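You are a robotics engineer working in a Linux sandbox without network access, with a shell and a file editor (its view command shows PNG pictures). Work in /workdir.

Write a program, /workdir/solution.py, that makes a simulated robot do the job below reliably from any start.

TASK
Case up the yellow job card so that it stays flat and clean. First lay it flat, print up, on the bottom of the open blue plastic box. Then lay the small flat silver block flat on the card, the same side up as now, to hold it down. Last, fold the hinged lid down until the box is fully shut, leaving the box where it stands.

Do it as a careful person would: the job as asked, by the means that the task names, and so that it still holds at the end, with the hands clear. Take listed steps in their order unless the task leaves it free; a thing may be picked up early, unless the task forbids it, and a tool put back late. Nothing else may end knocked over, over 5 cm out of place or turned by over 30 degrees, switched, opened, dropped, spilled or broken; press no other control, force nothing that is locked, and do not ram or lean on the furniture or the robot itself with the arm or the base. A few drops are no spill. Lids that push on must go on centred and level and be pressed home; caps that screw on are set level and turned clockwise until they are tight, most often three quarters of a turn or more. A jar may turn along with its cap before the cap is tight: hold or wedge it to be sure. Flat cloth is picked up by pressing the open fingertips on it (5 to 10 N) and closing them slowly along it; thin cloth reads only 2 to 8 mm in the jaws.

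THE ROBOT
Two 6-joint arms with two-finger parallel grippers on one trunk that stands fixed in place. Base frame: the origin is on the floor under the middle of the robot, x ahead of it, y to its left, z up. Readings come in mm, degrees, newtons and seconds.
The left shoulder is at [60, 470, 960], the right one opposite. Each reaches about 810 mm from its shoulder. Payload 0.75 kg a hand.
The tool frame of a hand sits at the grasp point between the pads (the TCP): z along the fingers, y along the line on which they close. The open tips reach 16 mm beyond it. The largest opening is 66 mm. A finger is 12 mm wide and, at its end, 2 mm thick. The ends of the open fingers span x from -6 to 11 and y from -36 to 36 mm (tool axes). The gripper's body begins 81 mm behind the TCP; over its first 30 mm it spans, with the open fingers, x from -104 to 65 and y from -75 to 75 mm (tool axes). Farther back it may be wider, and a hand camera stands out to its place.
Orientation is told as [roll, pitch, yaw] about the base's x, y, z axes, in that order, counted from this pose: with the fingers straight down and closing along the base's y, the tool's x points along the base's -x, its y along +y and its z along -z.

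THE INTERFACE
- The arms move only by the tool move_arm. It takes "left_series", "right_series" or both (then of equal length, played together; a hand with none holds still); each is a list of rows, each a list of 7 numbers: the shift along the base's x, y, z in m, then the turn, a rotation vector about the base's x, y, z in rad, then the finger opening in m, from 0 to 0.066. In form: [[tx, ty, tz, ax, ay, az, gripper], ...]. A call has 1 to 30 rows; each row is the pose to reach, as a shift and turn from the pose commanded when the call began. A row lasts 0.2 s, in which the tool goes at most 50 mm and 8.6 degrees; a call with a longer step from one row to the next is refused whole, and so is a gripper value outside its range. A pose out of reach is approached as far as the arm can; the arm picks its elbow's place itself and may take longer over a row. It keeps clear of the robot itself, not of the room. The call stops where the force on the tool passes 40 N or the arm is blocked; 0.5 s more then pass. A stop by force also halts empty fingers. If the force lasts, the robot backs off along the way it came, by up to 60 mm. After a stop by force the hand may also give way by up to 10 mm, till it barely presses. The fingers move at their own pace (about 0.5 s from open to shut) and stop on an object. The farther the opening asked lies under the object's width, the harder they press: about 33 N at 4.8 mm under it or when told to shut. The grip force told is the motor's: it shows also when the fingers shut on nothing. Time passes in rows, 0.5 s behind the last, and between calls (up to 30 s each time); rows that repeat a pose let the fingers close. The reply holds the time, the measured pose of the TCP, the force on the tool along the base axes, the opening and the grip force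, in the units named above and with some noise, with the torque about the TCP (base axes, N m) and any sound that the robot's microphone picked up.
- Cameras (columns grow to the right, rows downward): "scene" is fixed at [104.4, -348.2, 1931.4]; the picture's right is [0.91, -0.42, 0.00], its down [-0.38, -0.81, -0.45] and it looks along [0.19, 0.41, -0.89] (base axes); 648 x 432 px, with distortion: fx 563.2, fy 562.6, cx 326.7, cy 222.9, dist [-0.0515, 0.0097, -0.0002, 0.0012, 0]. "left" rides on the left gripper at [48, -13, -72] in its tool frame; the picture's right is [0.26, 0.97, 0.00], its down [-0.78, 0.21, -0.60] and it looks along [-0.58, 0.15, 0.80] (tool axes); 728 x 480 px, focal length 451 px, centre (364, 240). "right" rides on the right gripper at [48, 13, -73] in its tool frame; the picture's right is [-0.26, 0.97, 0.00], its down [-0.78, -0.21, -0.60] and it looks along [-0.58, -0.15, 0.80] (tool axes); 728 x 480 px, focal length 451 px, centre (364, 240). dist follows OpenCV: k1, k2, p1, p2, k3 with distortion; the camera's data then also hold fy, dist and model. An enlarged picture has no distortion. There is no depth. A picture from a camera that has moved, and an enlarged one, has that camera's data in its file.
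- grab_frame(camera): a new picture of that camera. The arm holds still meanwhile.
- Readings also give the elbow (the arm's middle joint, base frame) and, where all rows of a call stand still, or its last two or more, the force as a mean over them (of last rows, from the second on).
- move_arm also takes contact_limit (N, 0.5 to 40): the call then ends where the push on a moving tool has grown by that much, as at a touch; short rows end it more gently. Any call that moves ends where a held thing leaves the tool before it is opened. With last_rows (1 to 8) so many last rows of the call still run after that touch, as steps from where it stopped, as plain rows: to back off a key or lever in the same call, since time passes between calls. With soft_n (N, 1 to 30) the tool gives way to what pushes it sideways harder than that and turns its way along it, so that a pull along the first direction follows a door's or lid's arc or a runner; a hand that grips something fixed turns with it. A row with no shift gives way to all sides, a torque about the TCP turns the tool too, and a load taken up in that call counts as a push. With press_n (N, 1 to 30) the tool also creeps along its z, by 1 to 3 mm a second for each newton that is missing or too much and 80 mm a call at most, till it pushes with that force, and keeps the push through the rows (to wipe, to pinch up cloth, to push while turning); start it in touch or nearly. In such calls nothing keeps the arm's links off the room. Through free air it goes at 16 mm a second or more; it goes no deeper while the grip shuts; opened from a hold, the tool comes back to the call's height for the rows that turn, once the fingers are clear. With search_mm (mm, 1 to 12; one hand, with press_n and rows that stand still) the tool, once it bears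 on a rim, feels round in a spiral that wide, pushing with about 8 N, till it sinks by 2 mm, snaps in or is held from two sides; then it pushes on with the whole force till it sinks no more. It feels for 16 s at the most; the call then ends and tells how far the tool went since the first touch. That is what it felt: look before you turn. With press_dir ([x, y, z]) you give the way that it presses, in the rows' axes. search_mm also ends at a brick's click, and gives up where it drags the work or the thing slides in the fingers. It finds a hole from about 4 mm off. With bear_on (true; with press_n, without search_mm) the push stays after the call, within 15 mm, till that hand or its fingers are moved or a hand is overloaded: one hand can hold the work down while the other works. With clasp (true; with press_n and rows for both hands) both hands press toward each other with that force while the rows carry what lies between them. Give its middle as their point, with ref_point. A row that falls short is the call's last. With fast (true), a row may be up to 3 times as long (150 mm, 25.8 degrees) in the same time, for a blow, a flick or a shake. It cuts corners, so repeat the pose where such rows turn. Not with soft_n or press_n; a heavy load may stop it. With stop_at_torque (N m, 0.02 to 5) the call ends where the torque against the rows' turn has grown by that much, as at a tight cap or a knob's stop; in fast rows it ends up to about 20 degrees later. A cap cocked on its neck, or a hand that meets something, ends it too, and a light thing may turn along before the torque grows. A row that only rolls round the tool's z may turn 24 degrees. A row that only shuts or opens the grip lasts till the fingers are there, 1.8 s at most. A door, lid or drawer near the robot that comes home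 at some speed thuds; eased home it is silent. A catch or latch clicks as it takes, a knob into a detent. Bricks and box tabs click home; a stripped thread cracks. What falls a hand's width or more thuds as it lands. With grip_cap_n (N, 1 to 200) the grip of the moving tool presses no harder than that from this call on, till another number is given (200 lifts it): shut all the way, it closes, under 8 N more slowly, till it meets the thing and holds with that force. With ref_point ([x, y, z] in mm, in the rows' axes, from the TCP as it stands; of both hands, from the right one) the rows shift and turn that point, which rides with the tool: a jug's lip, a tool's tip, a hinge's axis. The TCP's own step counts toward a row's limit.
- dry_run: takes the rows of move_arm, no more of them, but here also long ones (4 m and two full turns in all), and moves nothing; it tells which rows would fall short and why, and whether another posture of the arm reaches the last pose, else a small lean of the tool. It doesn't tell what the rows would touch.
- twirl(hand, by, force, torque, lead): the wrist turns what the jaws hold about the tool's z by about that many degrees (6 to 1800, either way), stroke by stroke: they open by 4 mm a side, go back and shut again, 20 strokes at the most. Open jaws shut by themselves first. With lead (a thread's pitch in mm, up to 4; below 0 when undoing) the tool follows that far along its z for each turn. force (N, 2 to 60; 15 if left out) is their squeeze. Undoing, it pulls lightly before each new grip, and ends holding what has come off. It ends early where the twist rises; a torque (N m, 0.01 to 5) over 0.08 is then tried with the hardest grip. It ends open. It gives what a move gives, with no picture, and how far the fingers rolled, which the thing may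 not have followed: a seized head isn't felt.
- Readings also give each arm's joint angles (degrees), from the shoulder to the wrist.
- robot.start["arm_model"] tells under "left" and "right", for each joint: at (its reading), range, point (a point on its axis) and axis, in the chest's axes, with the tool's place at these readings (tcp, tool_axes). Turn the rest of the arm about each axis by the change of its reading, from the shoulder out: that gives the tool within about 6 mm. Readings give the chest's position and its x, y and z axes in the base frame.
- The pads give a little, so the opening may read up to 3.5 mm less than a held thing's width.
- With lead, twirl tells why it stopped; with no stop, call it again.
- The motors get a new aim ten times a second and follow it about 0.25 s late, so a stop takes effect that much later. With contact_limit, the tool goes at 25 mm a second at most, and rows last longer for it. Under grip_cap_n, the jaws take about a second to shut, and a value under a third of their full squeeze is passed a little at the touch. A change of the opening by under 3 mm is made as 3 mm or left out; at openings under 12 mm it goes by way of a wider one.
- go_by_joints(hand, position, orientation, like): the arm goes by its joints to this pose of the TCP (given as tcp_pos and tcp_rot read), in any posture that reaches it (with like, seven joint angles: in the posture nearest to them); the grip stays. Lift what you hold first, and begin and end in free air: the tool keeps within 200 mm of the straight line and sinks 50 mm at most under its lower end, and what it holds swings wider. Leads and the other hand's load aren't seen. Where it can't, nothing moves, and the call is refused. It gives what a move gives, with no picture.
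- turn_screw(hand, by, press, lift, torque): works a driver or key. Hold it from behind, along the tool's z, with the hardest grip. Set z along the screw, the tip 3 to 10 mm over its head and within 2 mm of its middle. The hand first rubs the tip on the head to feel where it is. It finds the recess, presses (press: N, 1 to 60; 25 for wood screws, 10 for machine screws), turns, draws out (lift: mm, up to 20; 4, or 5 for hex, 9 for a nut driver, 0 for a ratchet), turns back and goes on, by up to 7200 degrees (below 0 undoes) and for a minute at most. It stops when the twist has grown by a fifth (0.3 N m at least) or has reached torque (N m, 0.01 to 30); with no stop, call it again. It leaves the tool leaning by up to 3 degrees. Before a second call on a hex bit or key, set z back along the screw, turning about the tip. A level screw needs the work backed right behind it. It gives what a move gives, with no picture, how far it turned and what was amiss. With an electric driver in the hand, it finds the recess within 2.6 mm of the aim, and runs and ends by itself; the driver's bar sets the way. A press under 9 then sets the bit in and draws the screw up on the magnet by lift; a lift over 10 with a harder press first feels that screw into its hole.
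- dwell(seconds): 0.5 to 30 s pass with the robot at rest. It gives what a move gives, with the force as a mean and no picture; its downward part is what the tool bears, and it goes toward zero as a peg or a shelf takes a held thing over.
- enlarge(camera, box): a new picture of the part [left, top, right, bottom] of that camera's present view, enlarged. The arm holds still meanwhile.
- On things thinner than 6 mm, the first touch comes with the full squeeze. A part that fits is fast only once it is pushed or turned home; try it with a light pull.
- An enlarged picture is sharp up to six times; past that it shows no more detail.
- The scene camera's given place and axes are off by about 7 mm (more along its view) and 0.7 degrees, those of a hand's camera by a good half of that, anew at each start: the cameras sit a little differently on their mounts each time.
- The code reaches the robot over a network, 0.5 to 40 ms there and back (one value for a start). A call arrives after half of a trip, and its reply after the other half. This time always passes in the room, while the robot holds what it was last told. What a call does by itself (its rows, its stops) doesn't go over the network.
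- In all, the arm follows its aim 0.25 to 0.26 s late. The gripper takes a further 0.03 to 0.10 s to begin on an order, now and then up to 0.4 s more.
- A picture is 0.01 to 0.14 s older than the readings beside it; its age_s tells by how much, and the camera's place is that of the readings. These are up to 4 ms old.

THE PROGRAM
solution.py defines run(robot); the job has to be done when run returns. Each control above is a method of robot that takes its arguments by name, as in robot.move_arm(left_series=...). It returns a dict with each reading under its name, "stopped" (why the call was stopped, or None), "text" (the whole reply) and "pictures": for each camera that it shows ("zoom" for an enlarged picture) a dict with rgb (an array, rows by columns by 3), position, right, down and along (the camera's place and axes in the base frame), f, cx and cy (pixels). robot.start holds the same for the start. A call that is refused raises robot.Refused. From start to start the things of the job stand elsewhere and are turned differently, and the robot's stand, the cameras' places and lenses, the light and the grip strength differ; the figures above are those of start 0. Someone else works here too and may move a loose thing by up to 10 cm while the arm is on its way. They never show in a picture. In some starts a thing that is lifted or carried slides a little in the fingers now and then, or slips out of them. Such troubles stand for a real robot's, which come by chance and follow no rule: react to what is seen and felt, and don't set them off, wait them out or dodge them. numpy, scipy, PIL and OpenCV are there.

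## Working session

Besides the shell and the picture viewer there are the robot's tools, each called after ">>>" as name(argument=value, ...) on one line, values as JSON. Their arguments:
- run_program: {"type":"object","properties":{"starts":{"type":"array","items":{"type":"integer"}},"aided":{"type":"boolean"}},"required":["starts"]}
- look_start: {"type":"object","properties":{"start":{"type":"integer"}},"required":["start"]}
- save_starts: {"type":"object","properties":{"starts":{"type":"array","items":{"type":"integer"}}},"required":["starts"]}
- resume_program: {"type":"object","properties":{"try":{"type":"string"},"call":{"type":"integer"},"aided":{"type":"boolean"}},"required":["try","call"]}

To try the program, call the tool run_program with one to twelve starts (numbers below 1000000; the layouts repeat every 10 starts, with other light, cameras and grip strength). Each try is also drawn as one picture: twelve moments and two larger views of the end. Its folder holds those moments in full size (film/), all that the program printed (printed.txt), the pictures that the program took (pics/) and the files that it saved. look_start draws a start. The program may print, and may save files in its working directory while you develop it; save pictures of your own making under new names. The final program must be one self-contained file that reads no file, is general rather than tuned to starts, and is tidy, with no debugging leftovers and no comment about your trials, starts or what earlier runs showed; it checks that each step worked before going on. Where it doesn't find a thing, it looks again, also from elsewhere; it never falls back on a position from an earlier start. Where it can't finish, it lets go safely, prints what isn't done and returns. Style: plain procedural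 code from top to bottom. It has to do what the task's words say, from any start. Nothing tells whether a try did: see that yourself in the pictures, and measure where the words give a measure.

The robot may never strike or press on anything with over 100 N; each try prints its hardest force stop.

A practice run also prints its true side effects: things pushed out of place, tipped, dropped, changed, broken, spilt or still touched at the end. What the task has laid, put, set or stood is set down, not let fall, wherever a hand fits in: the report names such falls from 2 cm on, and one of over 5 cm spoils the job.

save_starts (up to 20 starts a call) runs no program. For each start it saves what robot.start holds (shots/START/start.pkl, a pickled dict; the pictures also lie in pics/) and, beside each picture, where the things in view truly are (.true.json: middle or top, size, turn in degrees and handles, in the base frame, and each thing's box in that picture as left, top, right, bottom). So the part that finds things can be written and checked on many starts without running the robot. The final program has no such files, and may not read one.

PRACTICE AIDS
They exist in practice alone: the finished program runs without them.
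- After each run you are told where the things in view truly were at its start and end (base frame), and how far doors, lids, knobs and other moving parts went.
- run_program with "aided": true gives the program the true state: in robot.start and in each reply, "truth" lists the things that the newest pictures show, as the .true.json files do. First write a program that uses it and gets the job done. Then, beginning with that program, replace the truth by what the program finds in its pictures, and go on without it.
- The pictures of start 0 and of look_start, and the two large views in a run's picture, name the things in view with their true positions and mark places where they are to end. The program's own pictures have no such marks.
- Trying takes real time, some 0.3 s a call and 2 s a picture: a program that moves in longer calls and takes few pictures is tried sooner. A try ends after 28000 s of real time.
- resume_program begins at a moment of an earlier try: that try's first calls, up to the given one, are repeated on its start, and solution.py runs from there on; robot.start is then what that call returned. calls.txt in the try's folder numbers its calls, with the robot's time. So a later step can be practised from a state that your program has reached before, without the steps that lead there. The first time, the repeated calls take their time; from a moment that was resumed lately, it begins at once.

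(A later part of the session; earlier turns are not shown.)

```bash
cd /workdir && wc -l main.py main_v4.py && sed -n 1,330p main.py
```

```text
  943 main.py
  876 main_v4.py
 1819 total
"""Case up the job card: card into the box, block onto the card, lid shut.

Lengths are in mm and angles in degrees.  A pose is (position, axes), the axes being the columns
of a rotation matrix.  Things are found by laying their known shapes on colour outlines.
"""
import cv2
import numpy as np
from scipy.optimize import least_squares
from scipy.spatial.transform import Rotation

DOWN = np.diag([-1.0, 1.0, -1.0])
SIDE = {"left": 1, "right": -1}
HAND_LENGTH, REACH = 200.0, 585.0
OFFSET_SPREAD = [2.0, 1.2, 1.2, 1.2, 4.0, 2.0, 2.5]
OPEN = 66.0
FINGER = np.array([[x, y, 16] for x in (-1.4, 8.1) for y in (0, 1.4)]
                  + [[x, y, -30] for x in (-16.8, 16.8) for y in (3.8, 23.1)])
TIP = np.array([3.3, 0.0, 16.0])
CAMERA, SIGHT = np.array([48.0, -13.0, -72.0]), np.array([-0.54, 0.14, 0.83])

CARD = np.array([76.0, 127.0, 2.0])
BLOCK = np.array([25.0, 35.0, 9.0])
STANCES = (BLOCK, BLOCK[[2, 0, 1]], BLOCK[[2, 1, 0]])
# The box's own frame lies under its middle, with x toward the hinge.
TRAY_RINGS = ((60, 96, 20, 0), (63, 98.5, 24, 6), (69.2, 104.8, 24.4, 43))
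LID_RINGS = ((69.2, 104.8, 24.4, 45), (65.5, 101, 24, 69), (61, 96.5, 20, 71.5))
HINGE = np.array([71.0, 0.0, 45.0])
FLOOR, RIM, LID_TOP = 4.0, 43.0, 71.5
WIDE_OPEN, LAST_ANGLE, AJAR = 105.0, 15.0, 2.5
LID_ANGLES = (WIDE_OPEN, 90.0, 75.0, AJAR)

now = {}
bench = {}
untouched = {}
gripped_at = {}
sounds = []
opening = {"left": OPEN, "right": OPEN}
offsets = {"left": np.zeros(7), "right": np.zeros(7)}
mount = {"left": (np.zeros(3), 0.0), "right": (np.zeros(3), 0.0)}


def check(condition, trouble):
    if not condition:
        raise RuntimeError(trouble)


# Geometry

def turn(x=0.0, y=0.0, z=0.0):
    return Rotation.from_euler("xyz", [x, y, z], degrees=True).as_matrix()


def spin(vector):
    return Rotation.from_rotvec(vector).as_matrix()


def between(start, end):
    return Rotation.from_matrix(end @ start.T).as_rotvec()


def aligned(axes, direction, target):
    """The axes after the shortest turn that brings direction onto target."""
    return Rotation.align_vectors([target], [direction])[0].as_matrix() @ axes


def wrap(angle, period=180):
    return (angle + period / 2) % period - period / 2


def tilt(axes):
    return np.degrees(np.arccos(min(axes[2, 2], 1.0)))


def cuboid(size):
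    return np.array([[x, y, z] for x in (-0.5, 0.5) for y in (-0.5, 0.5) for z in (0, 1)]) * size


def rounded(rings):
    """The corners of stacked rounded rectangles, each given as (half x, half y, radius, z)."""
    return np.array([[sx * (a - r + r * np.cos(t)), sy * (b - r + r * np.sin(t)), z] for a, b, r, z in rings
                     for t in np.linspace(0, np.pi / 2, 5) for sx in (1, -1) for sy in (1, -1)])


def swung(points, angle):
    return (points - HINGE) @ turn(y=angle).T + HINGE


# Moving

def forward(hand, joints):
    """The tool's pose at these joint angles, and how it changes with each of them."""
    model, place, axes, hinges = now["arm_model"][hand], np.array(now["chest position"], float), np.eye(3), []
    for point, axis, angle in zip(np.array(model["point"]), np.array(model["axis"]), np.subtract(joints, model["at"])):
        hinges.append((place + axes @ point, axes @ axis))
        bend = spin(axis * np.radians(angle))
        place, axes = place + axes @ (point - bend @ point), axes @ bend
    place = place + axes @ model["tcp"]
    slopes = [np.r_[np.cross(axis, place - point), HAND_LENGTH * axis] for point, axis in hinges]
    return place, axes @ np.transpose(model["tool_axes"]), np.radians(slopes).T


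def error(hand, joints, offset):
    """The shift and turn from the pose read at these joint angles to the true one, given the joints' offsets."""
    read, true = forward(hand, joints), forward(hand, joints + offset)
    return true[0] - read[0], true[1] @ read[1].T


def tcp(hand):
    by, twist = error(hand, now[hand + "_joint angles"], offsets[hand])
    return now[hand + "_tcp_pos"] + by, twist @ turn(*now[hand + "_tcp_rot"]) @ DOWN


def as_read(hand, poses):
    """What the arm will read as it passes through these true poses."""
    joints, readings = now[hand + "_joint angles"] + offsets[hand], []
    for p, r in poses:
        for _ in range(2):
            place, axes, slopes = forward(hand, joints)
            gap = np.r_[p - place, HAND_LENGTH * between(axes, r)]
            joints = joints + np.linalg.solve(slopes.T @ slopes + 0.1 * np.eye(7), slopes.T @ gap)
        by, twist = error(hand, joints - offsets[hand], offsets[hand])
        readings.append((p - by, twist.T @ r))
    return readings


def shoulder(hand):
    return np.add(now["chest position"], now["arm_model"][hand]["point"][1])


def follow(robot, hand, path, step=35.0, swing=6.5, **options):
    """Go through the poses in straight lines, each kept within the arm's reach."""
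    poses = [tcp(hand)]
    for end, end_axes in path:
        wrist = end - HAND_LENGTH * end_axes[:, 2] - shoulder(hand)
        end = end - wrist * max(0.0, 1 - REACH / np.linalg.norm(wrist))
        start, axes = poses[-1]
        twist = between(axes, end_axes)
        count = int(max(np.linalg.norm(end - start) / step, np.degrees(np.linalg.norm(twist)) / swing)) + 1
        poses += [(start + (end - start) * k / count, spin(twist * k / count) @ axes) for k in range(1, count + 1)]
    for first in range(0, len(poses) - 1, 30):
        (start, axes), *ahead = as_read(hand, poses[first:first + 31])
        rows = [[*(p - start) / 1000, *between(axes, r), opening[hand] / 1000] for p, r in ahead]
        now.update(robot.move_arm(**{hand + "_series": np.array(rows).tolist()}, **options))
        if opening[hand] == 0:
            gripped_at[hand] = tcp(hand)[0]
        sounds.extend(line for line in now["text"].splitlines() if line.startswith("heard"))
        check(not now["stopped"], now["stopped"])
        if "short by" in now["text"]:
            break
    return poses[-1]


def move(robot, hand, *path, within=6.0, step=35.0):
    """Follow the poses, then make up for what the soft joints leave of the way."""
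    end, axes = follow(robot, hand, path, step)
    for _ in range(3):
        p, r = tcp(hand)
        if max(np.linalg.norm(end - p), 100 * np.linalg.norm(between(r, axes))) < within:
            break
        follow(robot, hand, [(end, axes)], step)


def shift(robot, hand, by, **options):
    p, r = tcp(hand)
    move(robot, hand, (p + by, r), **options)


def grip(robot, hand, width):
    opening[hand] = width
    follow(robot, hand, [tcp(hand)] * 4)
    return now[hand + "_grip_width"]


def holding(hand):
    return opening[hand] == 0 and now[hand + "_grip_width"] > 0.6


def press(robot, hand, force, rows=5):
    """Sink and bear down with this force; gives how far the tool sank."""
    p, r = tcp(hand)
    follow(robot, hand, [(p, r)] * rows, press_n=force, press_dir=[0, 0, -1])
    return p[2] - tcp(hand)[0][2]


def touch_down(robot, hand, force):
    for rows in (6, 6, 15, 30, 30, 30, 30):
        if press(robot, hand, force, rows) < 1.5:
            return
    check(False, "the hand found nothing to rest on")


def park(robot, hand):
    """Rise clear of the things and wait beside them."""
    home = shoulder(hand) + [240, -60 * SIDE[hand], 190]
    shift(robot, hand, [0, 0, max(0.0, home[2] - 30 - tcp(hand)[0][2])], within=30)
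    opening[hand] = OPEN
    move(robot, hand, (home, DOWN), within=30)


def facing(hand, target, axes, distance):
    """The pose with these axes from which the hand's camera sees the target between the fingers."""
    return target - axes @ ((CAMERA + distance * SIGHT) * [1, SIDE[hand], 1]), axes


def viewpoint(hand, target, heading, slope, distance, roll=0.0):
    sight = turn(y=slope, z=heading)[:, 0]
    axes = turn(y=slope - 57, z=heading) @ DOWN
    axes = aligned(axes, axes @ (SIGHT * [1, SIDE[hand], 1]), sight)
    return facing(hand, target, spin(sight * np.radians(roll)) @ axes, distance)


# Pictures

def pixels(view, points):
    local = (points - view["at"]) @ view["axes"].T
    return local[..., :2] / np.maximum(local[..., 2:], 5.0) * view["f"] + view["centre"]


def on_plane(view, points, height):
    rays = np.c_[(points - view["centre"]) / view["f"], np.ones(len(points))] @ view["axes"]
    return view["at"] + rays * ((height - view["at"][2]) / np.minimum(rays[:, 2], -0.05))[:, None]


def sample(image, points):
    """The image's values at these pixels (rows by columns by 2), 0 beyond its border."""
    return cv2.remap(image.astype(np.float32), points.astype(np.float32), None, cv2.INTER_LINEAR)


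def grown(mask, by):
    return cv2.dilate(mask.astype(np.uint8), np.ones((2 * by + 1, 2 * by + 1), np.uint8)) > 0


def shrunk(mask, by):
    return ~grown(~mask, by)


def silhouette(view, solids):
    mask = np.zeros(view["rgb"].shape[:2], np.uint8)
    for solid in solids:
        cv2.fillConvexPoly(mask, cv2.convexHull(np.clip(pixels(view, solid), -9000, 9000).round().astype(np.int32)), 1)
    return mask > 0


def calibrate(view):
    """The camera's offset on its mount that lays the finger model on the dark fingers, and its score."""
    light = np.log(view["rgb"].max(2) + 10)
    spots, normals = [], []
    for solid in view["fingers"]:
        flat = pixels(view, solid)
        hull = cv2.convexHull(flat.astype(np.float32), returnPoints=False).ravel()
        for a, b in zip(hull, np.roll(hull, -1)):
            (du, dv), (near, far) = flat[b] - flat[a], sorted((a, b))
            if near < 4 and np.hypot(du, dv) > 12:
                shares = np.linspace(0.1, 0.9, 10) if far < 4 else np.linspace(0.02, 0.55, 16)
                spots += [solid[near] + share * (solid[far] - solid[near]) for share in shares]
                normals += [np.array([dv, -du]) / np.hypot(du, dv)] * len(shares)
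    best = np.zeros(3)
    for pitch, count, reach in ((1.25, 12, 5.0), (0.4, 5, 2.5), (0.12, 5, 1.5)):
        offsets = best + pitch * np.mgrid[(slice(-count, count + 1),) * 3].reshape(3, -1).T
        flat = pixels(view, np.array(spots) - (offsets @ view["tool"].T)[:, None])
        contrast = sample(light, flat + reach * np.array(normals)) - sample(light, flat - reach * np.array(normals))
        score = np.tanh(contrast / 0.5).mean(1)
        best = offsets[score.argmax()]
    return best, score.max()


def make_view(picture):
    """A picture without distortion, with its camera and its colour masks."""
    rgb, f, cx, cy = (picture[key] for key in ("rgb", "f", "cx", "cy"))
    if "dist" in picture:
        lens, ideal = (np.array([[f, 0, cx], [0, fy, cy], [0, 0, 1]]) for fy in (picture["fy"], f))
        rgb = cv2.undistort(rgb, lens, np.array(picture["dist"]), None, ideal)
    rgb = cv2.GaussianBlur(rgb.astype(np.float32), (0, 0), 1.0)
    red, green, blue = np.log(np.moveaxis(rgb, 2, 0) + 6)
    yellowish = (2 * green - red - blue > 0.42) & (green - blue > 0.45) & (rgb[..., 1] > 50)
    bright = yellowish & (rgb[..., 1] > 0.75 * cv2.dilate(rgb[..., 1] * yellowish, np.ones((31, 31))))
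    brown = (red - blue > 0.2) & (red - green > 0.08) & (rgb[..., 0] > 40) & ~yellowish
    warmth = red - blue - (np.median((red - blue)[brown]) if brown.mean() > 0.02 else 0.6)
    redness = red - green - (np.median((red - green)[brown]) if brown.mean() > 0.02 else 0.25)
    gold = rgb[..., 1] - rgb[..., 2]
    middle = (cv2.dilate(gold, np.ones((7, 7))) + cv2.erode(gold, np.ones((7, 7)))) / 2
    yellow, bright = (shrunk(grown(shrunk(mask, 2) | (grown(shrunk(mask, 1), 2) & (gold > middle)), 6), 6)
                      for mask in (yellowish, bright))
    position = np.array(picture["position"], float)
    return {"rgb": rgb, "f": f, "centre": np.array([cx, cy]), "at": position, "pivot": position,
            "axes": np.array([picture[key] for key in ("right", "down", "along")], float),
            "gold": gold, "redness": redness, "warmth": warmth, "yellow": yellow, "bright": bright,
            "free": np.ones(gold.shape, bool), "blue": (warmth < -0.8) & (blue - green > 0.15),
            "wood": (redness > -0.1) & (warmth > -0.3) & (rgb[..., 0] > 30) & ~yellowish}


def look(robot, camera):
    now.update(robot.grab_frame(camera=camera))
    view = make_view(now["pictures"][camera])
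    if camera in SIDE:
        p, r = tcp(camera)
        fingers = [(FINGER + [0, now[camera + "_grip_width"] / 2, 0]) * [1, side, 1] @ r.T + p for side in (1, -1)]
        twist = error(camera, now[camera + "_joint angles"], offsets[camera])[1]
        view.update(at=p + twist @ (view["at"] - now[camera + "_tcp_pos"]), axes=view["axes"] @ twist.T,
                    pivot=p, tool=r, fingers=fingers)
        if mount[camera][1] < 0.75 and opening[camera] == OPEN:
            mount[camera] = max(mount[camera], calibrate(view), key=lambda result: result[1])
        view["at"] = view["at"] + r @ mount[camera][0]
        view["free"] = ~grown(silhouette(view, [np.vstack([f, 1.5 * f[4:] - 0.5 * f[:4]]) for f in fingers]), 7)
    return view


def seen_from(view, thing):
    """The same view in the thing's own frame."""
    return {**view, "at": (view["at"] - thing["origin"]) @ thing["axes"], "axes": view["axes"] @ thing["axes"]}


# Finding things

def outline(mask, usable):
    mask = cv2.morphologyEx(mask.astype(np.uint8), cv2.MORPH_OPEN, np.ones((3, 3), np.uint8))
    contours = cv2.findContours(mask, cv2.RETR_EXTERNAL, cv2.CHAIN_APPROX_NONE)[0]
    points = np.vstack([c[:, 0] for c in contours if len(c) > 24] + [np.zeros((0, 2), int)])
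    inner = (points > 3).all(1) & (points < np.array(mask.shape[::-1]) - 4).all(1)
    return points[inner & usable[points[:, 1], points[:, 0]]].astype(float)


def outside(view, solids, points):
    """How many pixels each point lies outside the silhouette of the convex solids."""
    result = np.full(len(points), np.inf)
    for solid in solids:
        flat = pixels(view, solid)
        hull = flat[cv2.convexHull(flat.astype(np.float32), returnPoints=False).ravel()]
        edge = np.roll(hull, -1, 0) - hull
        normal = edge[:, ::-1] * [1, -1] / (np.linalg.norm(edge, axis=1)[:, None] + 1e-9)
```

```bash
cd /workdir && sed -n 330,660p main.py
```

```text
        normal = edge[:, ::-1] * [1, -1] / (np.linalg.norm(edge, axis=1)[:, None] + 1e-9)
        result = np.minimum(result, (points @ normal.T - (hull * normal).sum(1)).max(1))
    return result


def fit(view, mask, points, solids, place, yaw, lean=(0.0, 0.0), give=(20.0, 3.0, 3.0)):
    """Lay the solids on the outline points, starting from this place and yaw.

    The hand truly leans some degrees from its reading, so the view may turn about its pivot.
    "place" and "yaw" hold with that lean undone, "origin" and "axes" in the view as given.
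    "match" tells how well the outline is met, how well the mask fills it and how much is in sight.
    """
    def posed(x):
        return [view["pivot"] + (s @ turn(z=x[3]).T + x[:3] - view["pivot"]) @ turn(x[4], x[5]) for s in solids]

    def misfit(x, scale):
        gap = (outside(view, posed(x), some) + 0.5) / scale
        return np.r_[np.sign(gap) * np.sqrt(np.log1p(gap ** 2)), 3 * (x - start)[[2, 4, 5]] / give]

    x = start = np.r_[place, yaw, lean]
    size = np.ptp(pixels(view, np.vstack(posed(x))), axis=0).max()
    points = points[np.abs(outside(view, posed(x), points)) < 0.3 * size]
    if len(points) < 25:
        return {"match": 0.0}
    some = points[::1 + len(points) // 300]
    for scale in (size / 10, size / 40 + 1, 1.2):
        x = least_squares(misfit, x, args=(scale,), max_nfev=30).x
    shape = silhouette(view, posed(x))
    whole = cv2.arcLength(cv2.convexHull(pixels(view, np.vstack(posed(x))).astype(np.float32)), True)
    visible = len(outline(shape, view["free"])) + 1
    found = min((np.abs(outside(view, posed(x), points) + 0.5) < 1.8).sum() / visible, 1.0)
    filled = (mask & shape & view["free"]).sum() / ((shape & view["free"]).sum() + 1)
    level = turn(x[4], x[5]).T
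    return {"place": x[:3], "yaw": x[3], "level": level, "axes": level @ turn(z=x[3]),
            "origin": view["pivot"] + level @ (x[:3] - view["pivot"]),
            "match": found * filled * (visible / whole) ** 0.4}


def best_of(fits, least, height=0.0, doubt=np.inf):
    good = [thing for thing in fits if thing["match"] > least and abs(thing["place"][2] - height) < doubt]
    return max(good, key=lambda thing: thing["match"], default=None)


def patches(view, mask, height, smallest, largest):
    """Middle, yaw and size of the mask's patches, taken to lie at this height, with an area in the range."""
    found = []
    for contour in cv2.findContours(mask.astype(np.uint8), cv2.RETR_EXTERNAL, cv2.CHAIN_APPROX_SIMPLE)[0]:
        flat = on_plane(view, contour[:, 0].astype(float), height)[:, :2].astype(np.float32)
        middle, size, angle = cv2.minAreaRect(flat)
        if smallest < cv2.contourArea(flat) < largest and min(size) > 0.4 * smallest ** 0.5:
            found.append((np.r_[middle, height], wrap(angle if size[0] < size[1] else angle + 90), sorted(size)))
    return found


def see_box(view, box=None, angles=(WIDE_OPEN,)):
    points = outline(view["blue"], view["free"] & grown(shrunk(view["wood"], 1), 6))
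    mask = view["blue"] | view["yellow"]
    guesses = [(box["place"], box["yaw"])] if box else []
    for middle, _, _ in patches(view, grown(view["blue"], 3), bench["height"] + 50, 12000, 250000):
        guesses += [(middle - turn(z=yaw) @ [35, 0, 50], yaw) for yaw in (0, -40, 40)]
    fits = []
    for place, yaw in guesses:
        for angle in angles:
            solids = [rounded(TRAY_RINGS), swung(rounded(LID_RINGS), angle)]
            fits.append({**fit(view, mask, points, solids, place, yaw, give=(40.0, 3.0, 3.0)), "angle": angle})
        if best_of(fits, 0.6):
            break
    return best_of(fits, 0.3, bench["height"], bench["doubt"])


def see_card(view, card=None):
    """The card is all of a yellow patch or, where it meets duller markings on the floor, its bright part."""
    fits = []
    for mask in (view["yellow"], view["bright"]):
        guesses = [(card["place"], card["yaw"])] if card else []
        guesses += [(middle, yaw) for middle, yaw, _ in patches(view, mask, bench["height"], 3000, 20000)]
        fits += [fit(view, mask, outline(mask, view["free"]), [cuboid(CARD)], *guess) for guess in guesses]
    return best_of(fits, 0.3 if card else 0.5, bench["height"], bench["doubt"])


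def see_card_in(view, box, height, pitch):
    """The card's own pose in the box's frame; it is expected about this high and pitched this much."""
    inner = seen_from(view, box)
    points = outline(view["yellow"], view["free"])
    return best_of([fit({**inner, "pivot": middle}, view["yellow"], points, [cuboid(CARD)], middle, yaw, (pitch, 0), (40.0, 15.0, 15.0))
                    for middle, yaw, _ in patches(inner, view["yellow"], height, 3000, 20000)
                    if np.abs(middle[:2]).max() < 170], 0.4)


def see_block(view, near=None):
    """The block's top, which is a grey patch; its sides mirror what it stands on.

    Near a place where it was held it may stand on any side.  "print" is the contrast on its top.
    """
    free = view["free"] & (view["warmth"] > -1.3)
    grey = (view["warmth"] < -0.22) & free
    fits = []
    for size in STANCES[:1 if near is None else 3]:
        area = size[0] * size[1]
        for mask in (grey, grown(shrunk(grey, 3), 3)):
            for middle, yaw, sides in patches(view, mask, bench["height"] + size[2], area / 2, area * 2):
                if np.abs(np.log(sides / size[:2])).max() > 0.35 or (near is not None and np.linalg.norm((middle - near)[:2]) > 130):
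                    continue
                patch = silhouette(view, [cuboid([*sides, 0.01]) @ turn(z=yaw).T + middle])
                face = (view["warmth"] < np.median(view["warmth"][patch]) / 2) & free
                around = grown(patch, 8) & ~grown(patch, 3) & view["free"]
                block = fit(view, face, outline(face & grown(patch, 4), view["free"]), [cuboid([*size[:2], 0.01])], middle, yaw)
                block["match"] *= (view["wood"] | view["yellow"] | view["blue"])[around].mean()
                block["match"] *= np.exp(-abs(np.log(sides[1] / sides[0] * size[0] / size[1])))
                light = view["rgb"][..., 1][silhouette(view, [cuboid([0.4 * sides[0], 0.6 * sides[1], 0]) @ turn(z=yaw).T + middle])]
                fits.append({**block, "size": size, "print": light.std() / light.mean()})
    return best_of(fits, 0.4, bench["height"] + BLOCK[2], bench["doubt"] + (0 if near is None else 25))


def see_edge(view, card, image):
    """A point on the bench's right edge, abreast of the card, and the edge's yaw.

    The edge is the nearest straight line past which the image's values drop.  Where it is out
    of sight, the point is as far as the bench is seen and the yaw is None.
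    """
    ahead, out, slopes = np.arange(-110, 111, 4.0)[:, None], np.arange(-30, 450, 1.0), np.linspace(-0.25, 0.25, 26)
    clear = view["free"] & ~grown(silhouette(view, [cuboid(CARD) @ card["axes"].T + card["origin"]]), 5)
    shares, steps, reach = [], [], []
    for slope in slopes:
        grid = np.stack(np.broadcast_arrays(ahead, -out - slope * ahead, 0.0), axis=-1)
        flat = pixels(view, card["origin"] + grid @ card["level"].T)
        known = cv2.blur(sample(clear, flat), (13, 1)) > 0.99
        step = cv2.filter2D(sample(image, flat), -1, np.array([[1, 2, 2, 2, 1, 0, -1, -2, -2, -2, -1]]) / 8)
        shares.append(((step > 0.04) & known).sum(0) / (known.sum(0) + 6))
        steps.append((np.clip(step, -0.3, 0.3) * known).sum(0) / (known.sum(0) + 6))
        reach.append(out[known.sum(0) > 15].max(initial=0))
    lines = np.flatnonzero(np.max(shares, 0) > 0.6)
    if not len(lines):
        return card["place"] - [0, min(reach), 0], None
    steps = np.array(steps)[:, lines[0]:lines[0] + 15]
    slope, offset = np.unravel_index(steps.argmax(), steps.shape)
    return card["place"] - [0, out[lines[0] + offset], 0], -np.degrees(np.arctan(slopes[slope]))


def search(robot, name, see):
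    """Find a thing in the scene camera, or else with the hands' cameras from places along the bench."""
    thing = see(look(robot, "scene"))
    for hand, ahead, inward in [(hand, *spot) for spot in ((380, 220), (380, 420), (480, 250), (380, 40)) for hand in SIDE]:
        if thing:
            break
        target = np.r_[shoulder(hand)[:2] + [ahead, -inward * SIDE[hand]], bench["height"]]
        move(robot, hand, viewpoint(hand, target, -35 * SIDE[hand], 55, 420), within=30)
        thing = see(look(robot, hand))
        park(robot, hand)
    check(thing, f"the {name} is not to be seen")
    return thing


def find_box(robot):
    return search(robot, "box", lambda view: see_box(view, angles=LID_ANGLES))


def survey(robot):
    """Look at the box from several sides, and find the joints' offsets with which all views agree."""
    offsets.update(left=np.zeros(7), right=np.zeros(7))
    box, sightings = find_box(robot), []
    target = box["place"] + turn(z=box["yaw"]) @ [32, 0, 35]
    for hand, side in SIDE.items():
        for heading, slope, roll in ((33, 53, 73), (71, 64, 130), (100, 52, 205)):
            move(robot, hand, viewpoint(hand, target, box["yaw"] - side * heading, slope, 350, -side * roll), within=30)
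            seen = see_box(look(robot, hand), box, [box["angle"]])
            if seen:
                sightings.append((hand, now[hand + "_joint angles"], *tcp(hand), seen))
        park(robot, hand)
        check(sum(sighting[0] == hand for sighting in sightings) > 1, f"the {hand} camera does not find the box")
    check(np.linalg.norm(find_box(robot)["place"] - box["place"]) < 20, "the box was moved")

    def misfit(x):
        trial = dict(zip(SIDE, x[:14].reshape(2, 7)))
        gaps = [x / (2 * OFFSET_SPREAD + [10, 10, 10, 1])]
        for hand, joints, p, r, seen in sightings:
            by, twist = error(hand, joints, trial[hand])
            gaps += [(p + by + twist @ (seen["origin"] - p) - box["place"] - x[14:17]) / 4,
                     np.degrees(between(twist @ seen["axes"], turn(z=box["yaw"] + x[17]))) / 0.7]
        return np.concatenate(gaps)

    x = least_squares(misfit, np.zeros(18), loss="soft_l1", f_scale=1.5, max_nfev=40).x
    offsets.update(left=x[:7], right=x[7:14])
    bench.update(height=box["place"][2] + x[16], doubt=40.0)


def observe(robot, box):
    """The left camera's view and the box in it."""
    view = look(robot, "left")
    box = see_box(view, box)
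    check(box, "the left camera lost sight of the box")
    return view, box


def oversee(robot, box):
    """Bring the left camera over the box, at the side that the right hand leaves free."""
    for _ in range(3):
        expected = box["place"]
        axes = turn(z=box["yaw"])
        move(robot, "left", viewpoint("left", expected + axes @ [32, 0, 28], box["yaw"] - 71, 64, 340, -130), within=12)
        view, box = observe(robot, box)
        if np.linalg.norm(box["place"] - expected) < 40:
            break
    return view, box


# The card

def drag(robot, card, goal, goal_yaw):
    """Slide the card toward the goal with two fingertips pressed on it, unless it is moved meanwhile.

    The readings are off by other amounts in this posture, so the goal shifts as the card seems to.
    """
    start, twist = card["place"], wrap(goal_yaw - card["yaw"])
    axes = card["level"] @ turn(z=goal_yaw - twist / 2) @ DOWN
    move(robot, "right", facing("right", start, axes, 215), within=10)
    seen = see_card(look(robot, "right"), card)
    if not seen:
        return card
    card = seen
    spot = card["place"] + turn(z=goal_yaw - twist) @ [0, 20, CARD[2]] - axes @ TIP
    opening["right"] = 44.0
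    move(robot, "right", (spot + [0, 0, 40], axes), (spot + [0, 0, 12], axes), within=5, step=25)
    for touching in (False, True):
        if touching:
            touch_down(robot, "right", 5)
        expected, card = card["place"], see_card(look(robot, "right"), card) or seen
        if card is seen or np.linalg.norm((card["place"] - expected)[:2]) > 15:
            break
    else:
        p, r = tcp("right")
        end = goal + np.clip(card["place"] - start, -25, 25) + turn(z=twist) @ (p - card["place"])
        for _ in range(2):
            follow(robot, "right", [(np.r_[end[:2], tcp("right")[0][2]], turn(z=twist) @ r)], 12, 4, press_n=5)
        card = {**card, "place": goal, "yaw": goal_yaw}
    shift(robot, "right", [0, 0, 60], within=15)
    opening["right"] = OPEN
    return card


def slide_to_edge(robot, card):
    """Slide the card up to the bench's right edge, then on until one end stands out over it."""
    for _ in range(9):
        move(robot, "right", viewpoint("right", card["place"] + [0, -45, 0], -60, 65, 345), within=12)
        view, expected = look(robot, "right"), card["place"]
        card = see_card(view, card)
        check(card, "the right camera lost sight of the card")
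        if np.linalg.norm(card["place"] - expected) > 50:
            continue
        edge, edge_yaw = see_edge(view, card, view["redness"])
        along, inward, _ = turn(z=edge_yaw or 0.0).T
        overhang = CARD[1] / 2 - (card["place"] - edge) @ inward
        easy = np.clip(edge[0], *(shoulder("right")[0] + np.array([320, 400])))
        if edge_yaw is None:
            check(overhang < -40, "the bench's edge is not to be seen")
        elif overhang > 31 and abs(wrap(card["yaw"] - edge_yaw)) < 8 and abs(easy - edge[0]) < 25:
            return {**card, "yaw": wrap(card["yaw"])}
        flush = edge + along * (easy - edge[0]) + inward * CARD[1] / 2
        near = edge_yaw is not None and np.linalg.norm(flush - card["place"]) < 60
        card = drag(robot, card, flush - inward * (42 if near else 5), edge_yaw or 0.0)
    check(False, "the card does not come to the bench's edge")


def take_card(robot, card):
    """Pinch the overhanging end by its faces, with the hand level, and lift it."""
    level = turn(x=90) @ DOWN
    move(robot, "right", (card["place"] + [-40, -70, 130], turn(x=45) @ DOWN), within=30)
    for _ in range(4):
        expected, frame = card["place"], turn(z=wrap(card["yaw"]))
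        move(robot, "right", (expected + frame @ [-55, -118, 55], frame @ level))
        view = look(robot, "right")
        card = see_card(view, card)
        check(card, "the right camera lost sight of the card")
        if np.linalg.norm(card["place"] - expected) < 15:
            break
    edge, edge_yaw = see_edge(view, card, np.log(view["rgb"][..., 0] + 6) / 3)
    check(edge_yaw is None or card["place"][1] - edge[1] < CARD[1] / 2 - 5, "the card no longer stands out over the edge")
    frame = turn(z=wrap(card["yaw"]))
    axes = card["level"] @ frame @ turn(z=-12) @ level
    hold = card["place"] + frame @ [-12, 7 - CARD[1] / 2, 2]
    move(robot, "right", (hold - 42 * axes[:, 2], axes), within=3)
    move(robot, "right", (hold, axes), within=2, step=15)
    width = grip(robot, "right", 0)
    if not 0.6 < width < 4:
        grip(robot, "right", OPEN)
        shift(robot, "right", -50 * axes[:, 2])
        check(False, "the fingers missed the card")
    shift(robot, "right", [0, 0, 25], step=15, within=10)
    return card["level"] @ frame


def fingertip_on(view, card, axes):
    """Where the upper fingertip lies on the held card: the notch that it makes in the yellow."""
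    spots = np.array([[u, v, CARD[2]] for u in range(-34, 19) for v in range(-58, -24)]) @ card["axes"].T + card["origin"]
    dark, light = (sample(view["gold"], pixels(view, spots[:, None] + np.array(steps) @ axes.T[[0, 2]])).mean(1) for steps in (
        [(0, -1.5), (-3, -1.5), (3, -1.5), (-4, -5), (4, -5)], [(0, 1.5), (-4, 1.5), (4, 1.5), (-7.5, -2), (7.5, -2), (-9, -5), (9, -5)]))
    return spots[(light - dark).argmax()]


def see_held_card(robot, box, height, pitch):
    """The box, and in its frame the held card and the right tool's true pose."""
    view, box = observe(robot, box)
    card = see_card_in(view, box, height, pitch)
    check(card and holding("right"), "the card is not seen in the fingers")
    axes = turn(z=-box["yaw"]) @ tcp("right")[1]
    axes = aligned(axes, axes[:, 1], card["axes"][:, 2])
    return box, card, (fingertip_on(seen_from(view, box), card, axes) - axes @ (TIP + [0, 1, 0]), axes)


def lay_card(robot, box, frame):
    """Set the far edge on the box's floor, then let the near edge down on the lower finger."""
    pitch, far, half = 30.0, 70.0, CARD[1] / 2
    sloped = turn(x=-pitch)
    level, axes = frame @ turn(z=-np.degrees(np.arctan2(frame[1, 0], frame[0, 0]))), frame.T @ tcp("right")[1]
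    for y, z in ((-125, RIM + 32), (far - 10, RIM + 22)):
        frame = turn(z=box["yaw"])
        move(robot, "right", (box["place"] + frame @ ([-4, y, z] + sloped @ [-12, 7 - 2 * half, 0]), level @ frame @ sloped @ axes), step=25)
        _, box = observe(robot, box)

    def reading(p, r):
        """What the arm has to read for the tool to have this pose in the box's frame."""
        frame = turn(z=box["yaw"])
        return read[0] + frame @ (p - true[0]), frame @ r @ true[1].T @ frame.T @ read[1]

    height = RIM + 22
    for _ in range(6):
        box, card, true = see_held_card(robot, box, height + half * sloped[1, 2], pitch)
        read = tcp("right")
        axes = card["axes"] * [np.sign(card["axes"][1, 1]), np.sign(card["axes"][1, 1]), 1]
        edge = card["origin"] + half * axes[:, 1]
        ready = edge[2] < FLOOR + 24 and np.abs(edge[:2] - [-2, far]).max() < 5
```

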